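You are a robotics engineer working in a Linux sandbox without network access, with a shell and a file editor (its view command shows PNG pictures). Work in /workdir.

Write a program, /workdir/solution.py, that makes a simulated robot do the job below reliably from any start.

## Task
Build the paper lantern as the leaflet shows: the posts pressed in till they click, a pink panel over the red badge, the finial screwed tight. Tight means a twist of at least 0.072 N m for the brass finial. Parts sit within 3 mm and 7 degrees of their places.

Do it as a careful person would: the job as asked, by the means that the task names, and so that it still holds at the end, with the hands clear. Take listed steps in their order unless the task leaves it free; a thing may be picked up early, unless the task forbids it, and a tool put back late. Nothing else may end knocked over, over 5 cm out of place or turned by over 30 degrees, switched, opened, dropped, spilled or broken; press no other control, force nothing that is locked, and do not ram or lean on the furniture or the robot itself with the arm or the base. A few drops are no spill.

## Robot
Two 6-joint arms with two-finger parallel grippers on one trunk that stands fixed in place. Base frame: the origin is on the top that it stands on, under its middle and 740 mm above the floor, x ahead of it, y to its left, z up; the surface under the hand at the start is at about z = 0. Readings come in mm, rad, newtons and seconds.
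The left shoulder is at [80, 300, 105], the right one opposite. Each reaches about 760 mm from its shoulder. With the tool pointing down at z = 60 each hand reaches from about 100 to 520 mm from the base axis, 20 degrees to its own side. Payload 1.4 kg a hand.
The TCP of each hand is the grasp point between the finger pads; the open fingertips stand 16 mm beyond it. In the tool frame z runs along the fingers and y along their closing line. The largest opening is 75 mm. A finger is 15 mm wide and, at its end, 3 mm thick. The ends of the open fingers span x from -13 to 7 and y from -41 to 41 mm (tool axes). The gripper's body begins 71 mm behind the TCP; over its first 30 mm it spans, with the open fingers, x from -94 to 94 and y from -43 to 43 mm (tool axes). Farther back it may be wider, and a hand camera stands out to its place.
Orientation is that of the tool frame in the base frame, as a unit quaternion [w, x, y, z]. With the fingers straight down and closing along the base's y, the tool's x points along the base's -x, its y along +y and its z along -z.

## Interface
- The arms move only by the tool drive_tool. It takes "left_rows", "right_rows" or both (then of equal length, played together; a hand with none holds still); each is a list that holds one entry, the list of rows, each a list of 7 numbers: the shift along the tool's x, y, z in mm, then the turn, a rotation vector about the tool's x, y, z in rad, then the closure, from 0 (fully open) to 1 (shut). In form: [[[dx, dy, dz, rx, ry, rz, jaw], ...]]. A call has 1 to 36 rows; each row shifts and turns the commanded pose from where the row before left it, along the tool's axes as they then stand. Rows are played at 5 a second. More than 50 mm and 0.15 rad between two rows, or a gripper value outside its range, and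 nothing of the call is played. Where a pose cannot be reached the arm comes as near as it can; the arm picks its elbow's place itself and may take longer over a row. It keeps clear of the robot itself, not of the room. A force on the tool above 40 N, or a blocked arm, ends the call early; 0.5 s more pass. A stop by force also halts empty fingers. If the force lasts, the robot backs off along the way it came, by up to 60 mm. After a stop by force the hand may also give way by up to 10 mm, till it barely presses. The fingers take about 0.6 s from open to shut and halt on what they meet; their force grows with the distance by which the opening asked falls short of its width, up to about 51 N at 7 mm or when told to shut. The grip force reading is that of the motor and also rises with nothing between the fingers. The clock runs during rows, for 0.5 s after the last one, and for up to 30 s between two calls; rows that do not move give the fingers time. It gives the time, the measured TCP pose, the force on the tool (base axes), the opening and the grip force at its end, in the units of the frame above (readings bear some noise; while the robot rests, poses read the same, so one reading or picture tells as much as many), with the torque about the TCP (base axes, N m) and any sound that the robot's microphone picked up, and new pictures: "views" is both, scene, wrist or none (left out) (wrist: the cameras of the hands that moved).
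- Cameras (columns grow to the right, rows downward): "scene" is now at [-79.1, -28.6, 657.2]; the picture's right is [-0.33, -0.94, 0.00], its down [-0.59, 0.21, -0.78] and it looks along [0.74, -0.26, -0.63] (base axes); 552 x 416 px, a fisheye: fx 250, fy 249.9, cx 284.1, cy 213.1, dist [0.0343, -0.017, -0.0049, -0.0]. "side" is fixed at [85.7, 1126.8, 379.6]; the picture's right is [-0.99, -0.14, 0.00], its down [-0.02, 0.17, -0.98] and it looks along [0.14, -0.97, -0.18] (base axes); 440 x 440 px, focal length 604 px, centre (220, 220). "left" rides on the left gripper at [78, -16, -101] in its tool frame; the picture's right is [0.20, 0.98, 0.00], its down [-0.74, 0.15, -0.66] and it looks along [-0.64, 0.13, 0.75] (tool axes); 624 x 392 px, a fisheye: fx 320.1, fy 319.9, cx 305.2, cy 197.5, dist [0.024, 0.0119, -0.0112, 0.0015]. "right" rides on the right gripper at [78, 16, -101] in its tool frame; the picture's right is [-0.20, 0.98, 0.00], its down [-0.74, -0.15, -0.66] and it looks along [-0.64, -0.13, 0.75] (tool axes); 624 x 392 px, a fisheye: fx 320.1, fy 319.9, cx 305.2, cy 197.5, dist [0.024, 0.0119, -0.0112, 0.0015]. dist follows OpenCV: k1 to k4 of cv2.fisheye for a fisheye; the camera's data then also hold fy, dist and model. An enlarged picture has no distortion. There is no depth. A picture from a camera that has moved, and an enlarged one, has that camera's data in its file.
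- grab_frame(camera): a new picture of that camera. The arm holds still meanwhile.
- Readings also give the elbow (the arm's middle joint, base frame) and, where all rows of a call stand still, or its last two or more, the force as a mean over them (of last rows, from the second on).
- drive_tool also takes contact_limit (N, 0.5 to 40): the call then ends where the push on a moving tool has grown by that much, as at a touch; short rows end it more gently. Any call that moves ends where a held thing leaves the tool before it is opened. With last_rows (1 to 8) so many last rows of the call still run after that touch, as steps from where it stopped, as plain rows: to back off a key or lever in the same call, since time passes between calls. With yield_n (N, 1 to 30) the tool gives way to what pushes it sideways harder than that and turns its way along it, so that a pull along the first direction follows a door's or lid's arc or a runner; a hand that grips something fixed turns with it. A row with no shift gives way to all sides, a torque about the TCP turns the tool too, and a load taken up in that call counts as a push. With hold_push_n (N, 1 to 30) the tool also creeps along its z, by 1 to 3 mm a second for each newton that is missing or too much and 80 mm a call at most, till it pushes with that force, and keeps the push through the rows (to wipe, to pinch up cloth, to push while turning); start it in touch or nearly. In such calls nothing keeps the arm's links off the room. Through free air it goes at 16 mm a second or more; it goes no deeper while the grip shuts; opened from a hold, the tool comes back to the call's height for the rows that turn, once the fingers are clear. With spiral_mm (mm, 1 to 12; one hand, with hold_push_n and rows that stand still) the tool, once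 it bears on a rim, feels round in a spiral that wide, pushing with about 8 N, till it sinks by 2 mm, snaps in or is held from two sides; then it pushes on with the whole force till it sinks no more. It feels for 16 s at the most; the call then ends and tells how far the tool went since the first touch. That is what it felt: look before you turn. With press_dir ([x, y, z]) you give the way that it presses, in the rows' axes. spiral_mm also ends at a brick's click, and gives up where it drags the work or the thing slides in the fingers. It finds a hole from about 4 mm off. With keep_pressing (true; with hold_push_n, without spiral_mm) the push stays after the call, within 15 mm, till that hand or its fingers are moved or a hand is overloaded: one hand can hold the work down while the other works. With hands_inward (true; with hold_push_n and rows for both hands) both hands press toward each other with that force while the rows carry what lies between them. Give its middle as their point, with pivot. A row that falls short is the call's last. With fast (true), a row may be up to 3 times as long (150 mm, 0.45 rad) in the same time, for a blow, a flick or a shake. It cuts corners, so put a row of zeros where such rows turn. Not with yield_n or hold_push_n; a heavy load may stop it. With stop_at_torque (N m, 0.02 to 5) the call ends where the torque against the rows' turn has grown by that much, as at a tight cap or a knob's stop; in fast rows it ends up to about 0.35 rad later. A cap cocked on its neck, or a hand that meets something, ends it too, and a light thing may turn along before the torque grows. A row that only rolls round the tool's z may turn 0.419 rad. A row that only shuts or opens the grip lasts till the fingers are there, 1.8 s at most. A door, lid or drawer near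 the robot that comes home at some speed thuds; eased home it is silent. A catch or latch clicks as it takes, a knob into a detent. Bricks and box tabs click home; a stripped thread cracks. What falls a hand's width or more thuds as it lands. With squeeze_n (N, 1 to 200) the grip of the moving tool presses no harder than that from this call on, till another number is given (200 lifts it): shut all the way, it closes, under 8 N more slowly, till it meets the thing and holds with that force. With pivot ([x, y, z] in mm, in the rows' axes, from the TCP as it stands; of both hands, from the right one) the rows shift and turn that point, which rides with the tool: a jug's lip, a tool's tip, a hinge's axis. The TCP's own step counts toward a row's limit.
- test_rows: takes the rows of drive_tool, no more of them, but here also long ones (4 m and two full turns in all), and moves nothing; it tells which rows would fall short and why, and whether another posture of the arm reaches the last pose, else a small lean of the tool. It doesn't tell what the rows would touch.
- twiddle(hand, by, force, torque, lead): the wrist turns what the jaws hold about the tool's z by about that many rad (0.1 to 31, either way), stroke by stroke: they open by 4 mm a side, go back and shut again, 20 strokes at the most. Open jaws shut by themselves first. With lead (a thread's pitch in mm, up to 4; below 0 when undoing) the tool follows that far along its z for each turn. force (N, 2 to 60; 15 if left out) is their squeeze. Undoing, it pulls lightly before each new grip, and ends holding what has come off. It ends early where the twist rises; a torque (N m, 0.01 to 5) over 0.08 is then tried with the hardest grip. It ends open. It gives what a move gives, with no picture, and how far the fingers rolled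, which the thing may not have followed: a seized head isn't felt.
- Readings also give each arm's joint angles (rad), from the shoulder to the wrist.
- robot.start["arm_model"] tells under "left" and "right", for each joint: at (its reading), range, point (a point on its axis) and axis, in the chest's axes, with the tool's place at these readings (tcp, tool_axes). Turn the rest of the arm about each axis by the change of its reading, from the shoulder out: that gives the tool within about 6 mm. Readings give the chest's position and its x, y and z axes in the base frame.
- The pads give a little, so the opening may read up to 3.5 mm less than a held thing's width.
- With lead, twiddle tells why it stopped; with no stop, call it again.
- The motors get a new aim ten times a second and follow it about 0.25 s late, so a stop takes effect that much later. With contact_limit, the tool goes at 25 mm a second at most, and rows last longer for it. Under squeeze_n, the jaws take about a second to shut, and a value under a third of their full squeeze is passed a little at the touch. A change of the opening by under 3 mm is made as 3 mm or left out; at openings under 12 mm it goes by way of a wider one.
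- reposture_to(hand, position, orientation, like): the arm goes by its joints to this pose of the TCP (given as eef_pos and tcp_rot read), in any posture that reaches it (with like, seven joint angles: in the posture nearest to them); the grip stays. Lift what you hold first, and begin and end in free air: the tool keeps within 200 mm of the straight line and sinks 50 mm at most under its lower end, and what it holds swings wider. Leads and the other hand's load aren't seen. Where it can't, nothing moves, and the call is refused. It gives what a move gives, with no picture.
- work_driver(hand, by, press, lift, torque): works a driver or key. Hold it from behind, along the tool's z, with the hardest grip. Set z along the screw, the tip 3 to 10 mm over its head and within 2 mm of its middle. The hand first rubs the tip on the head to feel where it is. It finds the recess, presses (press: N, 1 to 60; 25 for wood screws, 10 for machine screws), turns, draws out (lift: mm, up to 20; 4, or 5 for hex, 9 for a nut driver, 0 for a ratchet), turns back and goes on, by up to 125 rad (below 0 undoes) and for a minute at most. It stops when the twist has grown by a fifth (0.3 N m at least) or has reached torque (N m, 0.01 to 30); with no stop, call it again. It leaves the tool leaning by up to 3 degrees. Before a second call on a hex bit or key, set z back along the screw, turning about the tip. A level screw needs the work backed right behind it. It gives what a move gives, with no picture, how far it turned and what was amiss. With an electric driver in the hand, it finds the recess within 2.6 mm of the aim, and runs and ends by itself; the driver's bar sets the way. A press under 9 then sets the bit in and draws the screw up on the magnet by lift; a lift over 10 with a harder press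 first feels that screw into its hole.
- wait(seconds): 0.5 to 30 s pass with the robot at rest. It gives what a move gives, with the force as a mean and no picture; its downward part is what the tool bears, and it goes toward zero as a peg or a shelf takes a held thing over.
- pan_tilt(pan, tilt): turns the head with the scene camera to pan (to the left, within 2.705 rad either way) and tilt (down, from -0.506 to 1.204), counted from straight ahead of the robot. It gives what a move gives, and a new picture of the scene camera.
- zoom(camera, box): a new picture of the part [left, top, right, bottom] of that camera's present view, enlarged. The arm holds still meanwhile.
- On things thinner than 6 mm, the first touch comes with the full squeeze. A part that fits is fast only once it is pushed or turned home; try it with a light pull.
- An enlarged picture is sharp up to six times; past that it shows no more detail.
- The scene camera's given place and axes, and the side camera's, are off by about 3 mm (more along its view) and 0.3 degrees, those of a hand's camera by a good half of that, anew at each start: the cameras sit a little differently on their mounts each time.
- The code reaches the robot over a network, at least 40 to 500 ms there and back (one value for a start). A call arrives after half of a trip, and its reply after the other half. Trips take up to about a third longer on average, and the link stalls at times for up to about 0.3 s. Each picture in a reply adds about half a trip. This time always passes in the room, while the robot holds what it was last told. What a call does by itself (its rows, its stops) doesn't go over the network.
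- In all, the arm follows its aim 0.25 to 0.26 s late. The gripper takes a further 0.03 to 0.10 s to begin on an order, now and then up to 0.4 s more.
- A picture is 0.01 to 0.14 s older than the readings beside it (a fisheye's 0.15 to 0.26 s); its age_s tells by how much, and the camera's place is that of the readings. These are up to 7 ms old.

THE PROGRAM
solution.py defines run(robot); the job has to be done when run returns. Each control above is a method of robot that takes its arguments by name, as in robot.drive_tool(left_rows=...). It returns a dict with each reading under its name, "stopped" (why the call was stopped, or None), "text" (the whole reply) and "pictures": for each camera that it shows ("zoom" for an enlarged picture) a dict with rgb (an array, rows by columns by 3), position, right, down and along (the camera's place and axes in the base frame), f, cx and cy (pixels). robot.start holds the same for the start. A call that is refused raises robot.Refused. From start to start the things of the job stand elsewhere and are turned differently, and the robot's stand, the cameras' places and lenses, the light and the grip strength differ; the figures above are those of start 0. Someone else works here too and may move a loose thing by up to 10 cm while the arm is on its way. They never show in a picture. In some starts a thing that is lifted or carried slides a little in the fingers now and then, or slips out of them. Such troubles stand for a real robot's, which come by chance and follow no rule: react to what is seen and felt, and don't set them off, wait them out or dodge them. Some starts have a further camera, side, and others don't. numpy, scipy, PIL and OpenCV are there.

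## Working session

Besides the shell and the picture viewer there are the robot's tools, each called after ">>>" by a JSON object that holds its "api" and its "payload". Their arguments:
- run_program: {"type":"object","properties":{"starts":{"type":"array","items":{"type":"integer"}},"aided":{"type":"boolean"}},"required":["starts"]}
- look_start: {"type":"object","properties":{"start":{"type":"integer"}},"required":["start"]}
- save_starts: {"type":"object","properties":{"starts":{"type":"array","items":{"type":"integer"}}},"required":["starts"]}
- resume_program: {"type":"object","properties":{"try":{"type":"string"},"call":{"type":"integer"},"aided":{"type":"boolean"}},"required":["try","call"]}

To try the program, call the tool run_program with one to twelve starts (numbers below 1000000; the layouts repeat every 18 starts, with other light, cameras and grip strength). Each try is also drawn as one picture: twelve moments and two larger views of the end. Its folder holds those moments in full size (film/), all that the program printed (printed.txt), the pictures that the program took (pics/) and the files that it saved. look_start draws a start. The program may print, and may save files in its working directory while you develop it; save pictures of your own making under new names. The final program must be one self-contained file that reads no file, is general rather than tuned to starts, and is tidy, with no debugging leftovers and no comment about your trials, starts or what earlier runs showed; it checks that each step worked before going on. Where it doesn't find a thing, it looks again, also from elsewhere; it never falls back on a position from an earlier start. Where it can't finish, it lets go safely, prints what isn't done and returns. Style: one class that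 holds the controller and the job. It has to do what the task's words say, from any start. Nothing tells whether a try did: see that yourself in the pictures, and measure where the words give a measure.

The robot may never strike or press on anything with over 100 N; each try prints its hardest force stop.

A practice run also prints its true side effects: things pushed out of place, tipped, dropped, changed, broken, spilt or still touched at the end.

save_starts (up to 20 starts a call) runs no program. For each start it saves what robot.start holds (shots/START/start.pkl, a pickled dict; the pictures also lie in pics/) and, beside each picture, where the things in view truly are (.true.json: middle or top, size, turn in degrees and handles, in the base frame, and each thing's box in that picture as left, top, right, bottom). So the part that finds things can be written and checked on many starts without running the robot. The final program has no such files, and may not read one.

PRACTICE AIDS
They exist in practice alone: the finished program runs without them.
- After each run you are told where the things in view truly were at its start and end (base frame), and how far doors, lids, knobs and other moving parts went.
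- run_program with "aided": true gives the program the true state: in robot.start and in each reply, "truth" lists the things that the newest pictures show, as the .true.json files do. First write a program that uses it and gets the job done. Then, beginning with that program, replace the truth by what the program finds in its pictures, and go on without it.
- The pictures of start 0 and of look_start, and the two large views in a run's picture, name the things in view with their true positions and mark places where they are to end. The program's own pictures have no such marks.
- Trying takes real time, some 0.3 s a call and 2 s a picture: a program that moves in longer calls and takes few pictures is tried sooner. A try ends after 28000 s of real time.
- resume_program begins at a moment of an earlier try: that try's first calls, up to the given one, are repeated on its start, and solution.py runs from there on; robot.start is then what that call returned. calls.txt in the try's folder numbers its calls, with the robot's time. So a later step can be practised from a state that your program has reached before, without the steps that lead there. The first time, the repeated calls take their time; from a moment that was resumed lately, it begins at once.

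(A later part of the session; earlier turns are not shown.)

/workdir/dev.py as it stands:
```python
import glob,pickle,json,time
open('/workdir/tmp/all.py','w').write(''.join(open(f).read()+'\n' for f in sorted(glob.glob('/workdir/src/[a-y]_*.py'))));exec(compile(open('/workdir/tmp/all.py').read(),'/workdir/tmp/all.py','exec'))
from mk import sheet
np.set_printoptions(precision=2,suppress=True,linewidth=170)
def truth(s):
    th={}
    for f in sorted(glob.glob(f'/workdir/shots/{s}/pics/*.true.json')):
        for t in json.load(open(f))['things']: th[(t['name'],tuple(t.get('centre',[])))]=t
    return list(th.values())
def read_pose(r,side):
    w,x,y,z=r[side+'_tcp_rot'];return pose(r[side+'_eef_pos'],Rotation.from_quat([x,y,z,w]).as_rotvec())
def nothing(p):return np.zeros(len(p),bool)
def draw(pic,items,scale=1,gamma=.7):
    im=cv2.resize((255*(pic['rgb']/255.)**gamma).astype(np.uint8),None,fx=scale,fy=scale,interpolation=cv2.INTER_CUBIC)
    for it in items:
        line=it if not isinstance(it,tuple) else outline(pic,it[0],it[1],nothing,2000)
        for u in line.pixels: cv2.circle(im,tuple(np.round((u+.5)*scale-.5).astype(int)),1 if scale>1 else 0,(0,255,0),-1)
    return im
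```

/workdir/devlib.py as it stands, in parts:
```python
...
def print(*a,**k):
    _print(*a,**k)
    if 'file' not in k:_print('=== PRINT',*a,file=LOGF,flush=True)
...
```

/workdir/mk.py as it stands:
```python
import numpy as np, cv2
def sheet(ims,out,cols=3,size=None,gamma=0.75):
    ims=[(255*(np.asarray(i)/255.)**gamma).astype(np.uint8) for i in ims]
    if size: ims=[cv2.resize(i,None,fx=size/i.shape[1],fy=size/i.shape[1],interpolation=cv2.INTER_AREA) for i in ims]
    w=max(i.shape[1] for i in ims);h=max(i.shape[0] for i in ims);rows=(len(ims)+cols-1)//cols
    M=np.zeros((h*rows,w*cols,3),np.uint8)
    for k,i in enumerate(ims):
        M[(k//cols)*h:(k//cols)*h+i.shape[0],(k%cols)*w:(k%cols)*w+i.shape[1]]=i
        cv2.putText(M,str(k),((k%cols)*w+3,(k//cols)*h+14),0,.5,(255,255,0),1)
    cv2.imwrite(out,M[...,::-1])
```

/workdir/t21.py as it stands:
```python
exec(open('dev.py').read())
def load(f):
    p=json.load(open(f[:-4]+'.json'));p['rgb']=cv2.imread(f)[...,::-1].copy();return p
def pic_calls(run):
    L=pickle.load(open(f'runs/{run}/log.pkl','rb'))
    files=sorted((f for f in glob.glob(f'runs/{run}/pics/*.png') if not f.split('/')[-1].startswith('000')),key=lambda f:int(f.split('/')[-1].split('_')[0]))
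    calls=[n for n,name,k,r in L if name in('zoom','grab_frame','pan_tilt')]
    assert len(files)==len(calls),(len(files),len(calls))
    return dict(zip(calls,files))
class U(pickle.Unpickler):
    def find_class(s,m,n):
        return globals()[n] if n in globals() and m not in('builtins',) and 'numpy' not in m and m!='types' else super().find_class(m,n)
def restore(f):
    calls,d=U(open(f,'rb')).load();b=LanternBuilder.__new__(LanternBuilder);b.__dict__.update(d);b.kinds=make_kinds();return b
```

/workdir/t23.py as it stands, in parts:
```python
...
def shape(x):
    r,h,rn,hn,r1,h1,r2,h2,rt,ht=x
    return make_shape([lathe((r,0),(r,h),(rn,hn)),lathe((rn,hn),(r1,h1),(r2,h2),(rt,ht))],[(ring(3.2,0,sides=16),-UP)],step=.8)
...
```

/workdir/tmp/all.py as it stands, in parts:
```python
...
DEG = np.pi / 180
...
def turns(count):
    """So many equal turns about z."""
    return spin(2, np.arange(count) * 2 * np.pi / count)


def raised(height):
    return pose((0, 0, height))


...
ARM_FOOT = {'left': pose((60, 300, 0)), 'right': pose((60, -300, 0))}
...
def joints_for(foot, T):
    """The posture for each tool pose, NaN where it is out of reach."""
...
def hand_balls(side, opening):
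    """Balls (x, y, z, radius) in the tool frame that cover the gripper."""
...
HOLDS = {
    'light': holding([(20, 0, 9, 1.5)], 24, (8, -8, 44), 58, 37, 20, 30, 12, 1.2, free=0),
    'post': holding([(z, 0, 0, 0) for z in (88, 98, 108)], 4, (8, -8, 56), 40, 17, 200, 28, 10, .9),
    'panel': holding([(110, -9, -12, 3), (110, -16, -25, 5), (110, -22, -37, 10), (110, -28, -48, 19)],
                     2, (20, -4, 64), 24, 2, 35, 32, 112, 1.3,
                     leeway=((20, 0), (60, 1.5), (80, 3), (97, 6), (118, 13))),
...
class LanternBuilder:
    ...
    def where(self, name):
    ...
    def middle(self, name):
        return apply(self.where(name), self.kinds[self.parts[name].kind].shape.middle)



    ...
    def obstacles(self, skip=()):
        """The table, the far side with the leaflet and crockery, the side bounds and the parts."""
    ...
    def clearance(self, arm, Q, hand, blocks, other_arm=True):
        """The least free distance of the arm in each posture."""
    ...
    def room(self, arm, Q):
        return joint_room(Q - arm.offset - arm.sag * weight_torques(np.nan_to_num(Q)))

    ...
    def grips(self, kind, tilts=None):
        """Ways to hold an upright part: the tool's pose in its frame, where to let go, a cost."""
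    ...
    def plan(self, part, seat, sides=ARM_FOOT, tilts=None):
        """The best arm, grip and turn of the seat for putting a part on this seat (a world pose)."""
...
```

```bash
cd /workdir && awk '/=== pick post 1/{f=1} /#87 /{if(f)exit} f' runs/031_start121/log.txt | cut -c1-200 | sed 's/qerr.*off/off/' ; echo; awk '/=== pick post 4/{f=1} /#181 /{if(f)exit} f' runs/031_start120/log.txt | cut -c1-200 | sed 's/qerr.*off/off/'
```

```text
#57 t97 === pick post 1 right tilt 8 z 88
   #58 t102 r move 12 at 246.7 -62.4 150.5 off -0.1 -0.5 -1.0 F -3.1 -7.5 -6.4 w 41.8
   #59 t104 r move 4 at 228.0 -3.3 150.4 off 0.9 -0.5 1.1 F -2.7 -4.6 -2.4 w 41.8
   #60 t104 see right camera post 1 True sc 0.73 sh 585 su 3 d -0.2 1.8 -0.0 | -0.4 0.1 -0.0 cpu 0.17
   #61 t106 r move 7 at 226.0 5.2 100.9 off 0.1 -0.9 1.1 F 1.5 -0.2 1.6 w 41.8
   #62 t106 see right camera post 1 True sc 0.66 sh 898 su 2 d -0.1 0.5 0.6 | 0.1 0.1 0.1 cpu 0.14
   #63 t107 r move 1 at 225.8 4.3 99.8 off -0.1 -2.0 -0.2 F -1.4 -4.1 -2.4 w 41.8
   #64 t108 r move 1 at 225.7 6.7 99.8 off -0.1 0.5 -0.1 F 1.4 1.8 0.6 w 41.8
   #66 t111 r move 6 at 224.9 7.3 125.0 off -0.3 0.3 -2.8 F -1.3 -4.1 -3.0 w 17.2
#66 t111 === place post 1
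   #67 t115 r move 15 at 299.4 -87.4 170.7 off 0.3 0.6 -2.2 F -4.2 -3.1 -5.9 w 17.2
   #68 t117 r move 8 at 361.1 -120.3 148.3 off -0.6 0.6 -0.5 F -2.8 -1.2 -1.4 w 17.2
   #69 t117 see right camera post 1 True sc 0.77 sh 645 su 1 d 0.6 0.1 0.6 | -0.1 -0.2 0.1 cpu 0.24
   #70 t119 r move 3 at 360.0 -120.8 118.5 off -1.5 -0.1 -3.9 F 4.2 2.7 1.7 w 17.2
   #72 t119 see scene base True sc 0.74 sh 1610 su 1 d -0.2 0.4 -0.0 | 0.0 -0.0 0.0 cpu 0.15
   #72 t119 see right camera base True sc 0.77 sh 691 su 1 d 0.1 0.5 0.1 | 0.1 0.0 -0.0 cpu 0.17
   #72 t119 see scene post 1 True sc 0.81 sh 211 su 3 d -0.1 -5.6 3.9 | -6.3 0.0 -0.0 cpu 0.24
   #72 t119 see right camera post 1 False sc 0.42 sh 661 su 0 d 0.0 0.0 0.0 | 0.0 0.0 0.0 cpu 0.27
#72 t119 === MOVED post 1 -0.1 -5.6 3.9 | -6.3 0.0 -0.0
#72 t119    sighted True rel 0.7 -8.2 18.8 | -6.7 -0.3 0.1
   truth post 1 [361.0, -121.0, 95.0] 172.0 1 est 361.0 -120.8 98.8 -97.9 6.7
   #73 t124 r move 5 at 357.5 -120.2 113.1 off -1.0 -0.1 -0.6 F 3.7 1.7 2.8 w 17.2
   #74 t126 r move 5 at 357.5 -119.9 113.6 off -1.0 0.2 -0.1 F 0.2 1.8 1.0 w 17.2
   #75 t127 r move 5 at 359.7 -119.7 113.4 off 1.1 0.4 -0.3 F 4.5 3.3 2.8 w 17.2
   #76 t129 r move 5 at 358.5 -120.0 113.4 off -0.0 0.1 -0.3 F 4.2 3.1 2.8 w 17.2
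#76 t129    lined [0. 0.] rel -0.3 -0.0 13.7 | 0.0 0.1 -0.0
   #77 t131 r move 5 at 358.0 -120.4 111.9 off -0.6 -0.3 12.2 F 3.0 3.4 11.7 w 17.2
#77 t131    lower (0,) rel -0.2 0.1 12.2 | 0.4 0.4 0.1
   #78 t133 r move 7 at 357.0 -121.0 111.1 off -1.6 -0.9 18.4 F 1.1 2.1 13.9 w 17.2
#78 t133    lower (-7,) rel 0.1 -0.2 11.5 | 0.8 0.7 0.1
   #79 t134 r move 2 at 358.4 -120.7 121.4 off -0.1 -0.6 1.7 F -3.4 -1.9 -2.3 w 17.2
#79 t134    lower (20,) rel 0.6 -0.1 21.7 | -0.0 0.0 0.0
   #80 t136 r move 3 at 358.1 -120.6 119.6 off -0.4 -0.5 0.9 F -1.1 -1.6 1.2 w 17.2
   #82 t136 see scene base True sc 0.75 sh 1510 su 0 d -0.0 0.0 -0.0 | -0.0 0.0 0.0 cpu 0.15
   #82 t136 see right camera base True sc 0.76 sh 677 su 1 d 0.4 -0.1 -0.1 | -0.0 -0.0 -0.1 cpu 0.18
   #82 t136 see right camera post 1 True sc 0.63 sh 618 su 5 d 0.2 9.8 -10.4 | 7.6 -0.1 0.0 cpu 0.45
   #82 t136 see scene post 1 None sc 0.54 sh 56 su 0 d 0.0 0.0 0.0 | -0.0 0.0 -0.0 cpu 0.09
#82 t136 === MOVED post 1 0.2 9.8 -10.4 | 7.6 -0.1 0.0
#82 t136    sighted True rel 0.4 9.0 9.4 | 7.5 -0.1 0.0
   truth post 1 [361.0, -120.0, 97.0] 172.0 7 est 362.4 -121.0 89.3 -98.0 7.5
   #83 t140 r move 5 at 361.9 -121.2 130.5 off 0.5 -0.7 5.6 F 0.4 1.6 1.7 w 17.2
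   #84 t142 r move 5 at 361.7 -120.3 124.3 off 0.3 0.2 -0.6 F 1.7 1.0 2.2 w 17.2
#84 t142    lined [0. 0.] rel -0.4 0.4 13.4 | 0.1 0.1 0.2
   #85 t144 r move 5 at 361.5 -120.7 113.1 off 0.0 -0.2 2.1 F 4.3 2.2 6.2 w 17.2
#85 t144    lower (0,) rel 0.1 0.2 2.1 | 0.1 0.0 0.1
   #86 t144 r move 1 at 361.5 -120.7 112.6 off 0.0 -0.2 1.6 F -0.3 -0.1 5.6 w 17.2
#86 t144    lower (np.int64(0),) rel 0.1 0.3 1.6 | 0.1 0.1 0.1

#158 t290 === pick post 4 left tilt 16 z 88
   #159 t292 l move 8 at 298.8 44.5 173.0 off -0.0 0.1 1.1 F -4.8 2.7 -3.4 w 40.0
   #160 t294 l move 6 at 400.7 72.4 149.9 off -1.8 0.4 1.7 F -4.4 3.3 -2.6 w 40.0
   #161 t294 see left camera post 4 True sc 0.74 sh 626 su 1 d -0.8 0.1 -0.7 | 0.2 0.1 -0.0 cpu 0.15
   #162 t297 l move 7 at 416.0 71.4 103.0 off -0.1 0.8 3.0 F 0.0 0.1 1.8 w 40.0
   #163 t297 see left camera post 4 True sc 0.74 sh 969 su 0 d 0.1 0.5 -0.3 | -0.0 0.1 -0.1 cpu 0.13
   #164 t298 l move 1 at 415.4 71.6 99.8 off -0.9 0.9 -0.2 F -5.1 3.0 -2.7 w 40.0
   #165 t299 l move 1 at 417.2 70.5 99.2 off 0.8 -0.2 -0.8 F 2.7 -1.8 0.4 w 40.0
   #167 t303 l move 6 at 417.9 70.0 127.8 off 0.7 -0.5 0.5 F -3.1 3.1 -1.8 w 17.2
#167 t303 === place post 4
   #168 t307 l move 19 at 230.6 -84.5 147.3 off 0.0 -0.4 -0.9 F -2.3 5.1 -3.9 w 17.2
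   #169 t307 see left camera post 4 True sc 0.76 sh 697 su 5 d -0.5 -0.4 -0.2 | 0.4 1.1 0.2 cpu 0.30
   #170 t310 l move 3 at 230.9 -83.1 117.1 off -0.1 0.0 -5.1 F 2.2 -4.8 0.4 w 17.1
   #172 t310 see scene base True sc 0.73 sh 1324 su 0 d -0.1 0.0 0.1 | -0.0 0.0 -0.0 cpu 0.20
   #172 t310 see left camera base True sc 0.82 sh 1562 su 3 d 0.4 1.0 1.5 | 0.1 -0.1 -0.0 cpu 0.18
   #172 t310 see scene post 4 True sc 0.89 sh 211 su 1 d -1.0 -0.1 -5.8 | -0.0 -1.5 0.0 cpu 0.05
   #172 t310 see left camera post 4 True sc 0.65 sh 725 su 2 d 0.1 -0.5 0.9 | -0.1 0.0 -0.0 cpu 0.27
#172 t310 === MOVED post 4 -0.9 -0.5 -5.0 | -0.1 -1.5 -0.0
#172 t310    sighted True rel 0.5 -0.8 8.3 | -0.5 -0.8 0.0
   truth post 4 [228.0, -82.0, 94.0] 169.0 1 est 230.6 -82.6 88.9 -100.9 1.0
   #173 t315 l move 5 at 230.9 -85.6 127.1 off 0.0 0.7 4.6 F 1.8 -0.8 2.4 w 17.1
   #174 t317 l move 5 at 230.3 -85.9 120.8 off -0.6 0.4 -1.8 F 1.4 -0.8 1.2 w 17.1
   #175 t318 l move 5 at 229.9 -86.4 120.8 off -0.9 -0.0 -1.7 F 1.2 -3.4 2.4 w 17.2
   #176 t320 l move 5 at 231.3 -86.5 118.0 off 0.4 -0.1 -4.6 F 0.6 -5.0 1.4 w 17.2
   #177 t322 l move 5 at 230.9 -87.0 120.5 off 0.1 -0.7 -2.1 F 3.5 -4.4 1.8 w 17.2
#177 t322    lined [0. 0.] rel 0.5 0.3 11.9 | 0.1 0.1 0.2
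   #178 t324 l move 4 at 230.4 -85.3 115.7 off -0.5 1.0 7.2 F 2.2 -5.2 5.8 w 17.2
#178 t324    lower (0,) rel -0.6 -0.2 7.2 | 0.3 -0.2 0.1
   #179 t326 l move 5 at 230.3 -85.3 115.4 off -0.6 1.0 13.9 F 2.5 -4.7 7.6 w 17.2
#179 t326    lower (-7,) rel 1.0 0.2 6.9 | 0.6 -1.2 -0.2
   #180 t327 l move 2 at 231.1 -86.6 115.9 off 0.2 -0.2 7.4 F 0.2 -1.1 1.0 w 17.2
#180 t327    lower (np.int64(0),) rel 2.0 1.3 7.4 | 0.6 -1.1 -0.2
```

```bash
cd /workdir && awk '/checkpoint roof/{f=1} /STROKE/{if(f)exit} f' runs/031_start111/log.txt | grep -vE "drive_tool|checkpoint| move " | cut -c1-170 | head -90; ls runs/031_start111/pics | tail -5
```

```text
#324 t696 === pick finial right tilt 92 z 9
   #326 t699 see right camera finial True sc 0.73 sh 267 su 2 d 4.0 -4.0 1.9 | -0.4 0.0 0.4 cpu 0.19
   #329 t704 see right camera finial False sc 0.44 sh 347 su 0 d -0.0 0.0 0.0 | 0.0 -0.0 -0.0 cpu 0.14
   #330 t704 see right camera finial True sc 0.48 sh 346 su 0 d 0.1 -0.4 0.3 | -0.1 0.0 0.1 cpu 0.15
#337 t722 === LOSE finial
   truth finial [434.0, -34.0, 20.0] 134.0 89 est 434.2 -32.4 20.1 -130.0 89.9
#340 t726    loose finial right camera f320 427.5 -6.2 0.0 merit 0.78 score 0.55 share 1.01 at 427.1 -33.3 15.4 lean 91
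   #340 t726 see right camera finial True sc 0.55 sh 254 su 0 d 0.7 0.1 -0.4 | 0.1 0.8 -0.1 cpu 0.18
#342 t737 === pick finial left tilt 60 z 13
   #346 t754 see left camera finial True sc 0.48 sh 236 su 1 d -3.3 -0.3 1.1 | -0.2 -0.1 -0.0 cpu 0.17
   #348 t757 see left camera finial False sc 0.43 sh 291 su 0 d -0.0 0.0 0.0 | 0.0 -0.0 0.0 cpu 0.15
   #349 t757 see left camera finial True sc 0.48 sh 291 su 1 d -0.9 -0.5 0.8 | -0.2 0.0 0.1 cpu 0.16
#365 t790 === LOSE finial
   truth finial [429.0, -6.0, 23.0] -175.0 157 est 434.9 -3.8 35.9 29.3 18.3
=== PRINT the left arm was stopped in row 1 (left hand): the force on the tool passed its limit at 40 N (the readings are from after the stop); the commanded pose is now 
   #369 pan_tilt ['stops so far: 1, the hardest at 40 N']
   #371 pan_tilt ['stops so far: 1, the hardest at 40 N']
#372 t804    loose finial scene f663 459.0 1.0 0.0 merit 0.91 score 0.67 share 1.00 at 463.3 17.3 15.9 lean 91
#373 t804    loose finial scene f1554 463.1 2.2 0.0 merit 0.92 score 0.68 share 1.00 at 463.4 16.7 16.8 lean 94
   #373 t804 see scene finial True sc 0.70 sh 274 su 0 d -0.2 -0.0 0.1 | -0.9 1.5 0.1 cpu 0.17
#375 t820 === pick finial right tilt 52 z 14
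   #378 t828 see right camera finial False sc 0.43 sh 235 su 1 d 0.0 0.0 0.0 | 0.0 -0.0 0.0 cpu 0.21
   #379 t828 see scene finial True sc 0.68 sh 245 su 0 d 0.0 0.2 -0.2 | -0.2 0.3 0.0 cpu 0.13
   #382 t833 see right camera finial False sc 0.41 sh 294 su 1 d 0.0 -0.0 0.0 | -0.0 -0.0 0.0 cpu 0.21
   #383 t833 see right camera finial False sc 0.42 sh 294 su 1 d 0.0 0.0 -0.0 | 0.0 -0.0 0.0 cpu 0.24
   #384 t833 see scene finial None sc 0.80 sh 49 su 0 d -0.0 0.0 0.0 | -0.0 -0.0 0.0 cpu 0.06
#384 t833 === LOSE finial
   truth finial [461.0, 1.0, 20.0] -9.0 86 est 463.6 1.9 15.4 89.3 96.1
=== PRINT the finial is not where it was
   #389 pan_tilt ['stops so far: 1, the hardest at 40 N']
   #391 pan_tilt ['stops so far: 1, the hardest at 40 N']
#392 t850    loose finial scene f665 459.0 4.0 0.0 merit 0.85 score 0.61 share 1.00 at 463.9 19.2 16.0 lean 90
#393 t850    loose finial scene f1536 463.8 4.1 0.0 merit 0.93 score 0.70 share 1.00 at 463.5 16.8 16.8 lean 94
   #393 t850 see scene finial True sc 0.71 sh 271 su 0 d -0.3 -0.1 0.0 | -0.7 1.3 -0.1 cpu 0.17
#393 t850 === pick finial right tilt 52 z 14
   #396 t860 see right camera finial False sc 0.45 sh 236 su 1 d 0.0 0.0 0.0 | 0.0 -0.0 -0.0 cpu 0.22
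   #397 t860 see scene finial True sc 0.71 sh 248 su 0 d -0.2 -0.1 0.0 | -0.1 0.3 -0.0 cpu 0.11
   #399 t864 see right camera finial False sc 0.42 sh 305 su 1 d 0.0 0.0 -0.0 | 0.0 0.0 0.0 cpu 0.23
   #400 t864 see right camera finial False sc 0.39 sh 304 su 1 d 0.0 0.0 0.0 | -0.0 -0.0 -0.0 cpu 0.20
   #401 t864 see scene finial None sc 0.81 sh 24 su 0 d 0.0 0.0 0.0 | 0.0 -0.0 0.0 cpu 0.04
#401 t864 === LOSE finial
   truth finial [461.0, 1.0, 20.0] -9.0 86 est 463.2 1.7 15.7 91.4 95.8
=== PRINT the finial is not where it was
   #406 pan_tilt ['stops so far: 1, the hardest at 40 N']
   #408 pan_tilt ['stops so far: 1, the hardest at 40 N']
#409 t880    loose finial scene f669 459.0 4.0 0.0 merit 0.85 score 0.61 share 1.00 at 464.0 18.9 16.1 lean 90
#410 t880    loose finial scene f1536 463.8 3.8 0.0 merit 0.88 score 0.65 share 1.00 at 463.5 16.7 16.9 lean 94
   #410 t880 see scene finial True sc 0.69 sh 271 su 0 d -0.3 -0.2 -0.0 | -1.0 1.6 0.0 cpu 0.16
#410 t880 === pick finial right tilt 52 z 14
   #413 t891 see right camera finial False sc 0.44 sh 234 su 1 d 0.0 0.0 -0.0 | 0.0 0.0 0.0 cpu 0.19
   #414 t891 see scene finial True sc 0.67 sh 248 su 0 d -0.2 -0.2 0.0 | -0.2 0.4 -0.0 cpu 0.10
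   #416 t895 see right camera finial False sc 0.47 sh 308 su 2 d 0.0 -0.0 0.0 | 0.0 -0.0 -0.0 cpu 0.23
   #417 t895 see right camera finial False sc 0.42 sh 307 su 1 d 0.0 0.0 0.0 | 0.0 -0.0 0.0 cpu 0.22
#418 t895 === LOSE finial
   truth finial [461.0, 1.0, 20.0] -9.0 86 est 463.1 1.6 15.8 90.6 95.8
=== PRINT the finial is not where it was
   #423 pan_tilt ['stops so far: 1, the hardest at 40 N']
   #425 pan_tilt ['stops so far: 1, the hardest at 40 N']
#426 t911    loose finial scene f665 459.0 7.0 0.0 merit 0.88 score 0.64 share 1.00 at 463.8 18.6 16.1 lean 90
#427 t911    loose finial scene f1554 463.5 3.5 0.0 merit 0.91 score 0.67 share 1.00 at 463.5 16.8 16.6 lean 94
   #427 t911 see scene finial True sc 0.70 sh 273 su 0 d -0.3 -0.1 0.1 | -0.7 1.5 -0.0 cpu 0.17
#427 t911 === pick finial right tilt 52 z 14
   #430 t923 see right camera finial False sc 0.25 sh 238 su 2 d 0.0 0.0 0.0 | -0.0 0.0 0.0 cpu 0.19
   #431 t923 see scene finial True sc 0.69 sh 241 su 0 d -0.1 -0.1 -0.1 | -0.1 0.2 -0.1 cpu 0.11
   #433 t926 see right camera finial False sc 0.43 sh 305 su 1 d -0.0 0.0 0.0 | 0.0 0.0 0.0 cpu 0.22
   #434 t926 see right camera finial False sc 0.45 sh 303 su 1 d -0.0 0.0 0.0 | 0.0 0.0 -0.0 cpu 0.23
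   #435 t926 see scene finial None sc 0.81 sh 24 su 0 d 0.0 -0.0 0.0 | 0.0 0.0 -0.0 cpu 0.05
#435 t926 === LOSE finial
   truth finial [461.0, 1.0, 20.0] -9.0 86 est 463.4 1.7 15.5 91.5 95.9
=== PRINT the finial is not where it was
   #440 pan_tilt ['stops so far: 1, the hardest at 40 N']
   #442 pan_tilt ['stops so far: 1, the hardest at 40 N']
#443 t943    loose finial scene f665 459.0 4.0 0.0 merit 0.87 score 0.63 share 1.00 at 463.9 18.9 16.0 lean 90
#444 t943    loose finial scene f1536 463.7 3.8 0.0 merit 0.90 score 0.66 share 1.00 at 463.5 16.8 16.9 lean 94
   #444 t943 see scene finial True sc 0.70 sh 271 su 0 d -0.3 -0.2 -0.0 | -1.0 1.7 -0.0 cpu 0.15
#444 t943 === pick finial right tilt 52 z 14
   #447 t954 see right camera finial True sc 0.48 sh 234 su 1 d -3.4 -2.7 -1.0 | 0.3 -0.4 -0.1 cpu 0.20
   #450 t958 see right camera finial True sc 0.47 sh 306 su 1 d -0.4 0.2 -0.1 | -0.1 0.1 -0.0 cpu 0.14
#459 t976 === LOSE finial
   truth finial [434.0, -11.0, 26.0] 81.0 20 est 435.7 -11.0 27.5 -30.0 29.6
#462 t980    loose finial right camera f320 427.5 -6.2 0.0 merit 1.11 score 0.87 share 1.00 at 427.4 -6.5 3.9 lean 1
   #462 t980 see right camera finial True sc 0.87 sh 199 su 0 d -0.0 0.1 -0.0 | 0.4 0.1 -0.0 cpu 0.09
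#462 t980    rests finial (np.float64(7.984862590523395),) 0.3 -0.6 4.1 | -1.1 -0.5 -0.0
#463 t989 === pick finial left tilt 20 z 19
   #467 t1003 see left camera finial True sc 0.76 sh 242 su 0 d -0.0 -0.3 -0.1 | -0.0 0.0 0.1 cpu 0.16
   #469 t1006 see left camera finial True sc 0.69 sh 310 su 0 d 0.2 0.1 -0.1 | -0.0 0.0 0.0 cpu 0.15
   #475 t1017 see scene roof True sc 0.88 sh 1538 su 1 d 0.1 0.3 0.0 | -0.0 0.1 -0.0 cpu 0.08
   #475 t1017 see scene base True sc 0.67 sh 3236 su 1 d -0.2 -0.1 0.0 | -0.0 0.0 -0.0 cpu 0.14
   #477 t1017 see close-up finial True sc 0.77 sh 524 su 3 d -0.8 1.1 -1.1 | -0.1 0.4 0.1 cpu 0.23
   #477 t1017 see close-up roof True sc 0.82 sh 1030 su 5 d 0.4 0.2 0.7 | 0.1 -0.2 0.0 cpu 0.21
748_left.png
758_left.json
758_left.png
769_left.json
769_left.png
```

```bash
cd /workdir && cat > tmp/crop.py <<'E'
import sys,cv2,numpy as np
out=sys.argv[1];cols=int(sys.argv[2]);size=int(sys.argv[3]);ims=[]
for f in sys.argv[4:]:
    im=cv2.imread(f);i=im.astype(int)
    m=((i[...,1]>170)&(i[...,2]<110)&(i[...,0]<110))|((i[...,2]>170)&(i[...,1]<70)&(i[...,0]<70))
    ys,xs=np.nonzero(m);cx,cy=(np.median(xs),np.median(ys)) if len(xs) else (im.shape[1]/2,im.shape[0]/2)
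    x0=int(np.clip(cx-size/2,0,im.shape[1]-size));y0=int(np.clip(cy-size/2,0,im.shape[0]-size))
    c=cv2.resize(im[y0:y0+size,x0:x0+size],(330,330),interpolation=cv2.INTER_CUBIC);cv2.putText(c,f.split('start')[-1].replace('/fit',''),(3,14),0,.5,(255,255,0),1);ims.append(c)
while len(ims)%cols:ims.append(ims[0]*0)
cv2.imwrite(out,np.vstack([np.hstack(ims[i:i+cols]) for i in range(0,len(ims),cols)]))
E
r=runs/031_start111; python tmp/crop.py tmp/o.jpg 4 130 $r/fit_326r.jpg $r/fit_329r.jpg $r/fit_346l.jpg $r/fit_349l.jpg $r/fit_378r.jpg $r/fit_382r.jpg $r/fit_430r.jpg $r/fit_450r.jpg; for s in 123 124 125 120; do echo == $s; awk '/checkpoint roof/{f=1} /STROKE/{if(f)exit} f' runs/031_start$s/log.txt | grep -vE "drive_tool|checkpoint| move |pan_tilt|see scene (roof|base|frame)|see close-up roof" | cut -c1-130 | head -16; done
```

```text
== 123
#350 t601 === pick finial right tilt 44 z 15
   #353 t610 see right camera finial False sc 0.28 sh 242 su 9 d 0.0 0.0 0.0 | -0.0 0.0 -0.0 cpu 0.18
   #355 t612 see scene finial None sc 0.01 sh 38 su 0 d 0.0 0.0 0.0 | 0.0 -0.0 0.0 cpu 0.10
#355 t612 === LOSE finial
   truth finial [454.0, -495.0, 20.0] 48.0 85 est 455.9 -502.3 16.6 150.0 87.0
=== PRINT the finial is not where it was
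#358 t620    loose finial scene f794 468.0 -506.0 0.0 merit 1.08 score 0.84 share 1.00 at 471.1 -505.8 16.2 lean 90
#359 t620    loose finial scene f1697 458.1 -498.2 0.0 merit 0.92 score 0.68 share 1.00 at 472.1 -506.0 15.9 lean 89
   #359 t620 see scene finial True sc 0.68 sh 219 su 0 d -0.0 -0.0 0.1 | -0.0 -0.4 0.0 cpu 0.28
#359 t620 === pick finial right tilt 44 z 15
   #362 t631 see right camera finial True sc 0.60 sh 242 su 0 d -1.6 -0.2 1.5 | 0.1 0.0 -0.0 cpu 0.17
   #364 t633 see right camera finial True sc 0.60 sh 250 su 0 d 0.2 0.6 -0.4 | 0.5 -0.2 0.1 cpu 0.13
#371 t648 === LOSE finial
   truth finial [360.0, -374.0, 28.0] -99.0 8 est 363.4 -374.4 24.6 59.8 10.3
#374 t652    loose finial right camera f320 363.7 -376.1 0.0 merit 1.15 score 0.91 share 1.00 at 361.0 -377.9 3.0 lean 2
   #374 t652 see right camera finial True sc 0.93 sh 193 su 0 d -0.1 0.2 -0.7 | 0.7 0.4 -0.0 cpu 0.05
== 124
#370 t675 === pick finial right tilt 76 z 11
   #373 t686 see right camera finial False sc 0.47 sh 253 su 1 d 0.0 0.0 0.0 | 0.0 -0.0 -0.0 cpu 0.16
#374 t686 === LOSE finial
   truth finial [265.0, -571.0, 12.0] -2.0 90 est 261.8 -569.7 15.6 163.1 93.8
=== PRINT the finial is not where it was
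#377 t694    loose finial scene f779 258.0 -572.0 0.0 merit 0.97 score 0.73 share 1.00 at 246.0 -568.9 16.0 lean 89
#378 t694    loose finial scene f1600 261.1 -569.3 0.0 merit 1.00 score 0.76 share 1.00 at 246.4 -569.2 15.6 lean 90
   #378 t694 see scene finial True sc 0.78 sh 286 su 0 d 0.3 -0.2 0.2 | 0.4 0.3 0.2 cpu 0.16
#378 t694 === pick finial right tilt 76 z 11
   #381 t706 see right camera finial True sc 0.68 sh 249 su 1 d 2.5 -2.3 1.1 | 0.0 -0.1 -0.0 cpu 0.17
   #384 t709 see right camera finial True sc 0.52 sh 360 su 1 d -0.3 -0.2 0.2 | -0.1 -0.2 -0.1 cpu 0.13
#395 t728 === LOSE finial
   truth finial [441.0, -359.0, 27.0] 165.0 29 est 440.1 -360.7 27.9 -14.8 29.0
#398 t732    loose finial right camera f320 428.5 -358.3 0.0 merit 0.95 score 0.71 share 1.00 at 437.1 -359.8 4.7 lean 0
   #398 t732 see right camera finial True sc 0.79 sh 276 su 0 d -2.9 1.0 1.3 | -0.9 -0.3 -0.2 cpu 0.19
#398 t732    rests finial (np.float64(7.994363196063834),) -3.8 1.3 1.9 | 0.6 0.7 0.4
== 125
#307 t528 === pick finial right tilt 64 z 13
   #310 t537 see right camera finial False sc 0.33 sh 259 su 1 d 0.0 0.0 -0.0 | -0.0 0.0 -0.0 cpu 0.15
#311 t537 === LOSE finial
   truth finial [204.0, -425.0, 14.0] -153.0 81 est 202.9 -422.7 15.5 159.4 91.4
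=== PRINT the finial is not where it was
#313 t544    loose finial scene f750 192.0 -416.0 0.0 merit 0.94 score 0.70 share 1.00 at 187.7 -419.1 16.3 lean 90
#314 t544    loose finial scene f1665 202.4 -422.6 0.0 merit 0.96 score 0.74 share 1.00 at 186.4 -420.0 15.6 lean 82
   #314 t544 see scene finial True sc 0.79 sh 334 su 0 d 0.5 0.1 0.1 | 0.5 -1.0 -0.3 cpu 0.19
#315 t550 === pick finial right tilt 56 z 13
   #317 t556 see right camera finial True sc 0.69 sh 256 su 1 d 2.8 -2.1 0.8 | 0.0 -0.0 0.1 cpu 0.16
   #320 t559 see right camera finial True sc 0.64 sh 315 su 0 d -0.3 -0.1 0.2 | 0.1 -0.0 -0.0 cpu 0.13
#332 t577 === LOSE finial
   truth finial [420.0, -372.0, 26.0] 168.0 8 est 419.6 -372.1 25.6 -14.9 8.6
#335 t580    loose finial right camera f320 414.1 -371.2 0.0 merit 0.93 score 0.69 share 1.00 at 426.5 -375.2 4.2 lean 0
   #335 t580 see right camera finial True sc 0.73 sh 252 su 0 d -2.4 1.0 0.8 | -0.0 0.0 0.1 cpu 0.31
#335 t580    rests finial (np.float64(8.017435171091428),) -7.0 2.9 2.9 | -0.0 -0.1 -0.1
== 120
#465 t819 === pick finial right tilt 76 z 11
   #467 t829 see right camera finial True sc 0.80 sh 250 su 1 d 3.1 -3.1 1.7 | -0.5 -0.1 -0.0 cpu 0.18
   #470 t833 see right camera finial True sc 0.54 sh 359 su 1 d 0.2 -0.4 0.2 | -0.0 -0.1 -0.3 cpu 0.14
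#481 t850 === LOSE finial
   truth finial [439.0, -358.0, 27.0] 168.0 31 est 439.5 -357.5 26.9 -15.3 29.7
#484 t854    loose finial right camera f320 429.6 -354.8 0.0 merit 1.02 score 0.78 share 1.00 at 435.1 -353.2 5.0 lean 0
   #484 t854 see right camera finial True sc 0.83 sh 279 su 0 d -2.6 0.9 1.1 | -0.5 -0.2 -0.1 cpu 0.14
#484 t854    rests finial (np.float64(7.999537355466501),) -4.1 1.5 2.0 | 0.4 0.6 0.3
#484 t854 === pick finial right tilt 24 z 19
   #486 t858 see right camera finial True sc 0.90 sh 245 su 0 d 0.7 0.0 -0.0 | -0.0 0.0 0.0 cpu 0.04
   #488 t860 see right camera finial True sc 0.76 sh 312 su 0 d -0.0 0.2 -0.1 | -0.0 0.0 -0.2 cpu 0.13
#493 t869 === LOSE finial
   truth finial [430.0, -341.0, 23.0] -144.0 0 est 392.7 -220.1 141.4 41.4 1.8
=== PRINT the finial has slipped from the fingers
#496 t873    loose finial scene f654 435.0 -344.0 0.0 merit 1.19 score 0.95 share 1.00 at 434.8 -343.7 3.7 lean 0
#497 t873    loose finial scene f1527 434.8 -343.8 0.0 merit 1.15 score 0.91 share 1.00 at 435.2 -343.5 4.0 lean 0
```

View /workdir/tmp/o.jpg

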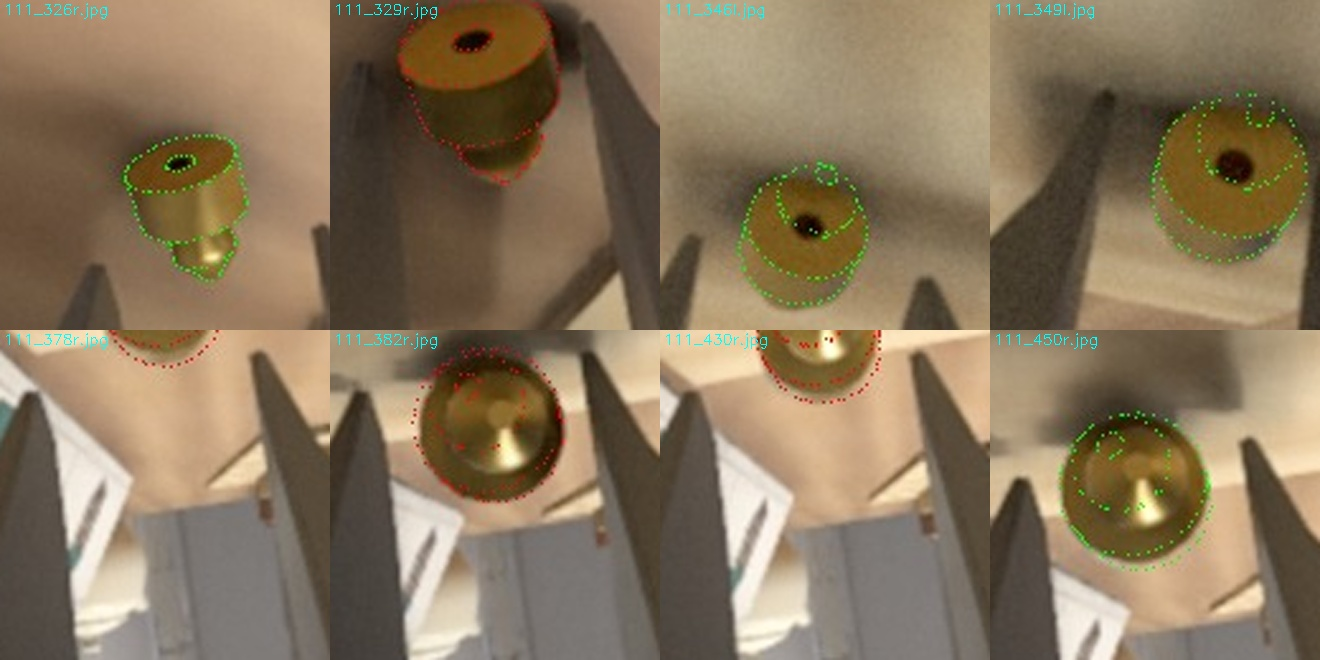

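```bash
cd /workdir && ls runs/031_start121/pics | head -8; cat runs/031_start121/pics/003_*.json | head -c 700; echo; ls shots | tr '\n' ' '; python - <<'E'
import pickle
L=pickle.load(open('runs/031_start121/log.pkl','rb'))
print(L[0][3].keys());print([x for x in L if x[1]=='zoom'][0])
E
cat > t33.py <<'E'
exec(open('t21.py').read())
b=restore('runs/031_start123/ck_greenpanel4.pkl')
part=b.parts['frame'];seat=b.where('base')@raised(138)
print(b.middle('frame'))
for side in ARM_FOOT:
    p=b.plan(part,seat,[side]);print(side,p and (p.cost,np.arccos(-p.grip[2,2])/DEG))
hold=HOLDS['frame'];arm=b.arms['right']
G,let_go,cost=(np.array(v) for v in zip(*b.grips('frame')))
T,back=b.where('frame'),raised(-hold.back)
picks=np.stack([T@G@back,T@G,raised(hold.lift)@T@G],1)
Qa=joints_for(arm.foot.local,picks);ra=b.room(arm,Qa)
for g in range(len(G)):
    if ra[g].min()>.03:
        seats=seat@turns(2)@G[g];Qb=joints_for(arm.foot.local,raised(13)@seats)
        print(g,'%.0f'%(np.arccos(-G[g,2,2])/DEG),ra[g],Qa[g,1],'clear',b.clearance(arm,Qa[g],hand_balls('right',30),b.obstacles(['frame']),False),'put',b.room(arm,Qb))
E
python t33.py | awk 'NR<4 || NR%3==0' | head -50
```

```text
000_left.json
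000_left.png
000_right.json
000_right.png
000_scene.json
000_scene.png
000_side.json
000_side.png

0 1 10 11 12 13 14 15 16 17 2 3 4 5 6 7 8 9 dict_keys(['stopped', 'text', 'clock', 'left_eef_pos', 'left_tcp_rot', 'left_contact_force', 'left_wrist_torque', 'left_width', 'left_grasp_force', 'left_joint angles', 'left_elbow', 'right_eef_pos', 'right_tcp_rot', 'right_contact_force', 'right_wrist_torque', 'right_width', 'right_grasp_force', 'right_joint angles', 'right_elbow', "left joints allow a turn about the tool's z of", 'chest position', 'chest axes', 'head pan, tilt'])
(6, 'zoom', {'camera': 'scene', 'box': [192, 148, 350, 306]}, {'stopped': None, 'text': '3.23 times; it has an f, cx and cy of its own', '3.23 times; it has an f, cx and cy of its own': ''})
[ 194.17 -339.61   38.31]
left (np.float64(67.14980901857304), np.float64(48.00000000000002))
right None
6 8 [0.16 0.35 0.28] [-0.94 -0.73  2.65  1.18 -0.2   1.54] clear [-17.61 -30.21 -23.97] put [-0.31 -0.64]
9 8 [0.24 0.46 0.34] [-0.8  -0.45  2.52  1.1  -0.17  0.89] clear [12.3  -3.31  4.96] put [-0.29 -0.57]
12 8 [0.25 0.47 0.36] [-0.55 -0.3   2.41  1.09 -0.09  0.36] clear [26.26 10.81 24.61] put [-0.13  0.  ]
15 8 [0.26 0.47 0.36] [-0.26 -0.28  2.39  1.09  0.   -0.13] clear [ -8.13 -26.3  -14.18] put [ 0.03 -0.17]
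18 8 [0.25 0.47 0.36] [ 0.01 -0.38  2.46  1.09  0.09 -0.64] clear [21.36  7.21 15.1 ] put [-0.64 -0.31]
21 8 [0.22 0.42 0.33] [ 0.23 -0.59  2.58  1.13  0.15 -1.21] clear [ 4.47 -9.62 -1.32] put [-0.57 -0.29]
30 4 [0.16 0.32 0.27] [-0.83 -0.74  2.63  1.19 -0.13  1.66] clear [-15.73 -30.31 -21.63] put [-0.22 -0.65]
33 4 [0.24 0.46 0.35] [-0.74 -0.51  2.53  1.1  -0.11  0.96] clear [10.19 -5.09  3.54] put [-0.21 -0.59]
36 4 [0.28 0.49 0.38] [-0.52 -0.38  2.45  1.07 -0.06  0.39] clear [24.83  6.71 21.77] put [-0.11 -0.02]
39 4 [0.28 0.5  0.39] [-0.27 -0.36  2.43  1.06 -0.01 -0.14] clear [-12.98 -31.43 -19.59] put [-0.   -0.13]
42 4 [0.27 0.48 0.37] [-0.03 -0.44  2.48  1.08  0.04 -0.69] clear [17.08  3.22 11.5 ] put [-0.65 -0.22]
45 4 [0.21 0.42 0.32] [ 0.14 -0.63  2.58  1.13  0.08 -1.3 ] clear [ 4.29 -9.76 -0.92] put [-0.59 -0.21]
54 0 [0.16 0.21 0.21] [-0.72 -0.73  2.61  1.2  -0.05  1.77] clear [-13.1  -29.51 -20.03] put [-0.13 -0.67]
57 0 [0.25 0.46 0.36] [-0.67 -0.56  2.54  1.1  -0.05  1.04] clear [ 8.26 -6.68  2.19] put [-0.12 -0.61]
60 0 [0.29 0.51 0.4 ] [-0.49 -0.46  2.48  1.05 -0.04  0.42] clear [19.87  3.15 17.6 ] put [-0.08 -0.05]
63 0 [0.3  0.52 0.41] [-0.28 -0.44  2.46  1.04 -0.02 -0.15] clear [-17.42 -39.37 -25.85] put [-0.04 -0.09]
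66 0 [0.28 0.49 0.39] [-0.08 -0.51  2.5   1.07 -0.   -0.74] clear [12.87 -0.7   7.89] put [-0.67 -0.13]
69 0 [0.21 0.42 0.32] [ 0.04 -0.65  2.57  1.14  0.01 -1.4 ] clear [ 4.41 -9.98 -0.64] put [-0.61 -0.12]
78 4 [0.09 0.1  0.1 ] [-0.6  -0.71  2.59  1.21  0.02  1.88] clear [ -9.87 -27.91 -18.55] put [-0.04 -0.68]
81 4 [0.25 0.45 0.36] [-0.59 -0.6   2.55  1.1   0.02  1.11] clear [ 6.53 -8.05  0.93] put [-0.04 -0.64]
84 4 [0.31 0.49 0.43] [-0.46 -0.53  2.51  1.03 -0.    0.46] clear [14.37  0.17 12.8 ] put [-0.05 -0.08]
87 4 [0.32 0.5  0.44] [-0.3  -0.52  2.5   1.01 -0.03 -0.16] clear [-21.4  -47.53 -31.8 ] put [-0.09 -0.05]
90 4 [0.28 0.47 0.4 ] [-0.14 -0.57  2.52  1.06 -0.06 -0.79] clear [ 8.76 -4.51  4.3 ] put [-0.68 -0.04]
93 4 [0.2  0.41 0.3 ] [-0.06 -0.67  2.57  1.15 -0.07 -1.5 ] clear [  4.91 -10.16  -0.14] put [-0.64 -0.04]
104 8 [0.2  0.41 0.31] [-0.51 -0.65  2.56  1.15  0.1   1.45] clear [ 6.81 -8.2   1.32] put [ 0.05 -0.93]
107 8 [0.3  0.45 0.42] [-0.45 -0.62  2.54  1.04  0.06  0.72] clear [ 5.55 -6.33  2.23] put [-0.   -0.14]
110 8 [0.34 0.46 0.47] [-0.35 -0.6   2.54  0.99 -0.02  0.05] clear [-18.39 -47.08 -28.06] put [-0.1  -0.04]
113 8 [0.31 0.46 0.43] [-0.24 -0.62  2.54  1.02 -0.1  -0.62] clear [  7.17 -19.94  -5.17] put [-0.42  0.04]
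116 8 [0.22 0.43 0.33] [-0.17 -0.65  2.55  1.13 -0.15 -1.35] clear [ 5.96 -8.12  0.62] put [-0.93  0.05]
127 12 [0.08 0.16 0.16] [-0.41 -0.64  2.55  1.21  0.17  1.82] clear [  4.27 -12.91  -3.15] put [ 0.14 -0.98]
130 12 [0.27 0.44 0.39] [-0.4  -0.67  2.56  1.07  0.15  1.04] clear [  0.88 -12.2   -3.32] put [ 0.09 -0.42]
133 12 [0.35 0.43 0.48] [-0.36 -0.69  2.57  0.98  0.04  0.29] clear [  0.12 -29.19 -14.42] put [-0.07 -0.09]
136 12 [0.34 0.43 0.47] [-0.31 -0.69  2.57  0.99 -0.11 -0.43] clear [-13.33 -45.71 -27.95] put [-0.23  0.07]
139 12 [0.24 0.44 0.37] [-0.28 -0.67  2.56  1.09 -0.21 -1.18] clear [  1.75 -11.86  -3.04] put [-0.98  0.14]
142 12 [0.03 0.13 0.13] [-0.28 -0.64  2.55  1.24 -0.21 -1.99] clear [  1.79 -16.05  -6.71] put [-0.42  0.09]
154 16 [0.25 0.42 0.39] [-0.31 -0.71  2.58  1.08  0.23  1.12] clear [ -2.04 -14.55  -5.85] put [ 0.15 -0.45]
157 16 [0.36 0.39 0.49] [-0.33 -0.77  2.61  0.97  0.07  0.32] clear [ -1.34 -31.05 -18.88] put [-0.07 -0.1 ]
160 16 [0.34 0.39 0.49] [-0.36 -0.77  2.6   0.98 -0.15 -0.46] clear [-14.4  -47.66 -33.06] put [-0.29  0.13]
163 16 [0.22 0.43 0.35] [-0.38 -0.69  2.57  1.11 -0.3  -1.28] clear [ -0.24 -13.41  -4.94] put [-0.98  0.23]
176 20 [0.06 0.21 0.21] [-0.2  -0.62  2.54  1.21  0.33  1.77] clear [ 8.97 -7.23  2.58] put [ 0.31 -0.97]
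179 20 [0.28 0.39 0.43] [-0.22 -0.79  2.61  1.03  0.27  0.93] clear [ -8.57 -17.81  -9.46] put [ 0.13 -0.32]
182 20 [0.38 0.35 0.45] [-0.33 -0.87  2.65  0.94 -0.    0.07] clear [-34.64 -56.53 -43.21] put [-0.19 -0.01]
185 20 [0.29 0.38 0.46] [-0.45 -0.81  2.62  1.01 -0.29 -0.8 ] clear [ -8.87 -21.66 -14.78] put [-0.51  0.25]
188 20 [0.13 0.37 0.27] [-0.48 -0.64  2.55  1.19 -0.38 -1.67] clear [ 6.18 -8.57 -0.14] put [-0.97  0.31]
203 24 [0.25 0.37 0.43] [-0.13 -0.83  2.63  1.04  0.35  1.02] clear [-12.62 -21.01 -13.09] put [ 0.17 -0.38]
206 24 [0.38 0.32 0.42] [-0.32 -0.97  2.68  0.94  0.01  0.07] clear [-37.92 -54.53 -47.13] put [-0.22 -0.01]
209 24 [0.26 0.36 0.45] [-0.54 -0.85  2.64  1.02 -0.37 -0.87] clear [-14.37 -20.68 -17.05] put [-0.54  0.32]cat: 'runs/031_start121/pics/003_*.json': No such file or directory
```

```bash
cd /workdir && python - <<'E'
exec(open('dev.py').read())
for s in range(18):
    T=truth(s);d={}
    for t in T:d.setdefault(t['name'],[]).append(t)
    f=lambda n:' '.join('(%d,%d,%d y%d t%d)'%(*t['centre'],t['yaw'],t['tilt']) for t in d.get(n,[])[:1])
    P=np.array([t['centre'] for t in d['lantern post']])
    print(s,'B',f('lantern base'),'F',f('top frame'),'R',f('lantern roof'),'L',f('battery tea light'),'Fi',f('brass finial'),'posts',len(P),P.mean(0)[:2].round(),d['lantern post'][0]['yaw'])
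E
```

```text
0 B (268,-136,13 y-97 t0) F (232,-405,39 y-56 t0) R (407,-483,34 y-170 t0) L (474,-384,32 y-89 t0) Fi (403,-665,12 y-108 t90) posts 4 [329.  14.] -82.0
1 B (309,-114,13 y-90 t0) F (230,-364,39 y148 t0) R (405,-341,34 y95 t0) L (274,-531,29 y160 t24) Fi (76,-508,12 y-29 t90) posts 4 [325.  51.] -89.0
2 B (267,-99,13 y-89 t0) F (254,-338,39 y-79 t0) R (430,-355,34 y-90 t0) L (289,-569,24 y51 t0) Fi (387,-565,12 y151 t90) posts 4 [337.  81.] -92.0
3 B (307,212,13 y-92 t0) F (159,-18,36 y-71 t4) R (430,-5,34 y-90 t0) L (321,-237,24 y-76 t0) Fi (423,-215,12 y34 t90) posts 4 [306. 412.] -102.0
4 B (277,-168,13 y-82 t0) F (199,-443,39 y-47 t6) R (430,-405,34 y-90 t0) L (349,-667,24 y-109 t0) Fi (293,-565,20 y-74 t90) posts 4 [326.  -6.] -96.0
5 B (317,249,13 y-88 t0) F (170,-24,36 y-93 t5) R (346,1,34 y157 t0) L (461,-183,28 y-59 t21) Fi (492,-121,20 y-132 t90) posts 4 [346. 394.] -89.0
6 B (272,-164,13 y-75 t0) F (272,-405,39 y-90 t0) R (492,-490,34 y126 t0) L (194,-542,29 y-82 t25) Fi (287,-567,20 y85 t90) posts 4 [315.  24.] -91.0
7 B (278,-99,13 y-76 t0) F (264,-347,39 y71 t0) R (430,-355,34 y-90 t0) L (131,-489,24 y157 t0) Fi (394,-558,12 y85 t90) posts 4 [327.  68.] -84.0
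8 B (313,245,13 y-62 t0) F (159,-10,36 y-68 t4) R (460,-99,34 y90 t0) L (345,-254,24 y-9 t0) Fi (362,-160,20 y-3 t90) posts 4 [350. 406.] -84.0
9 B (289,228,13 y-109 t0) F (272,-5,39 y-90 t0) R (430,-5,34 y-90 t0) L (393,-152,32 y-55 t0) Fi (347,-228,12 y21 t90) posts 4 [333. 412.] -88.0
10 B (316,-50,13 y-96 t0) F (206,-320,39 y87 t0) R (430,-305,34 y-90 t0) L (357,-490,27 y-178 t14) Fi (218,-511,12 y-150 t90) posts 4 [335. 116.] -92.0
11 B (305,-133,13 y-115 t0) F (253,-363,39 y-112 t0) R (430,-355,34 y-90 t0) L (291,-501,32 y-80 t0) Fi (368,-506,20 y-38 t90) posts 4 [318.  56.] -93.0
12 B (263,-133,13 y-101 t0) F (187,-453,37 y-70 t5) R (430,-355,34 y-90 t0) L (384,-492,32 y84 t0) Fi (335,-590,12 y16 t90) posts 4 [309.  78.] -94.0
13 B (315,-158,13 y-98 t0) F (232,-421,39 y178 t0) R (430,-405,34 y-90 t0) L (367,-588,27 y118 t16) Fi (123,-528,12 y-34 t90) posts 4 [332.  22.] -80.0
14 B (318,-149,13 y-108 t0) F (179,-476,37 y161 t5) R (399,-467,34 y86 t0) L (342,-651,24 y-30 t0) Fi (261,-631,12 y-162 t90) posts 4 [330.  34.] -93.0
15 B (303,-81,13 y-65 t0) F (192,-339,38 y127 t5) R (360,-375,34 y-66 t0) L (188,-472,28 y-19 t16) Fi (450,-498,20 y148 t90) posts 4 [333.  85.] -92.0
16 B (279,-136,13 y-121 t0) F (272,-355,39 y-90 t0) R (430,-355,34 y-90 t0) L (472,-490,32 y178 t0) Fi (265,-571,12 y-2 t90) posts 4 [306.  43.] -105.0
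17 B (269,-60,13 y-128 t0) F (246,-298,39 y-17 t0) R (416,-371,34 y-175 t0) L (402,-486,28 y-16 t17) Fi (204,-425,14 y-156 t81) posts 4 [334.  91.] -90.0
```

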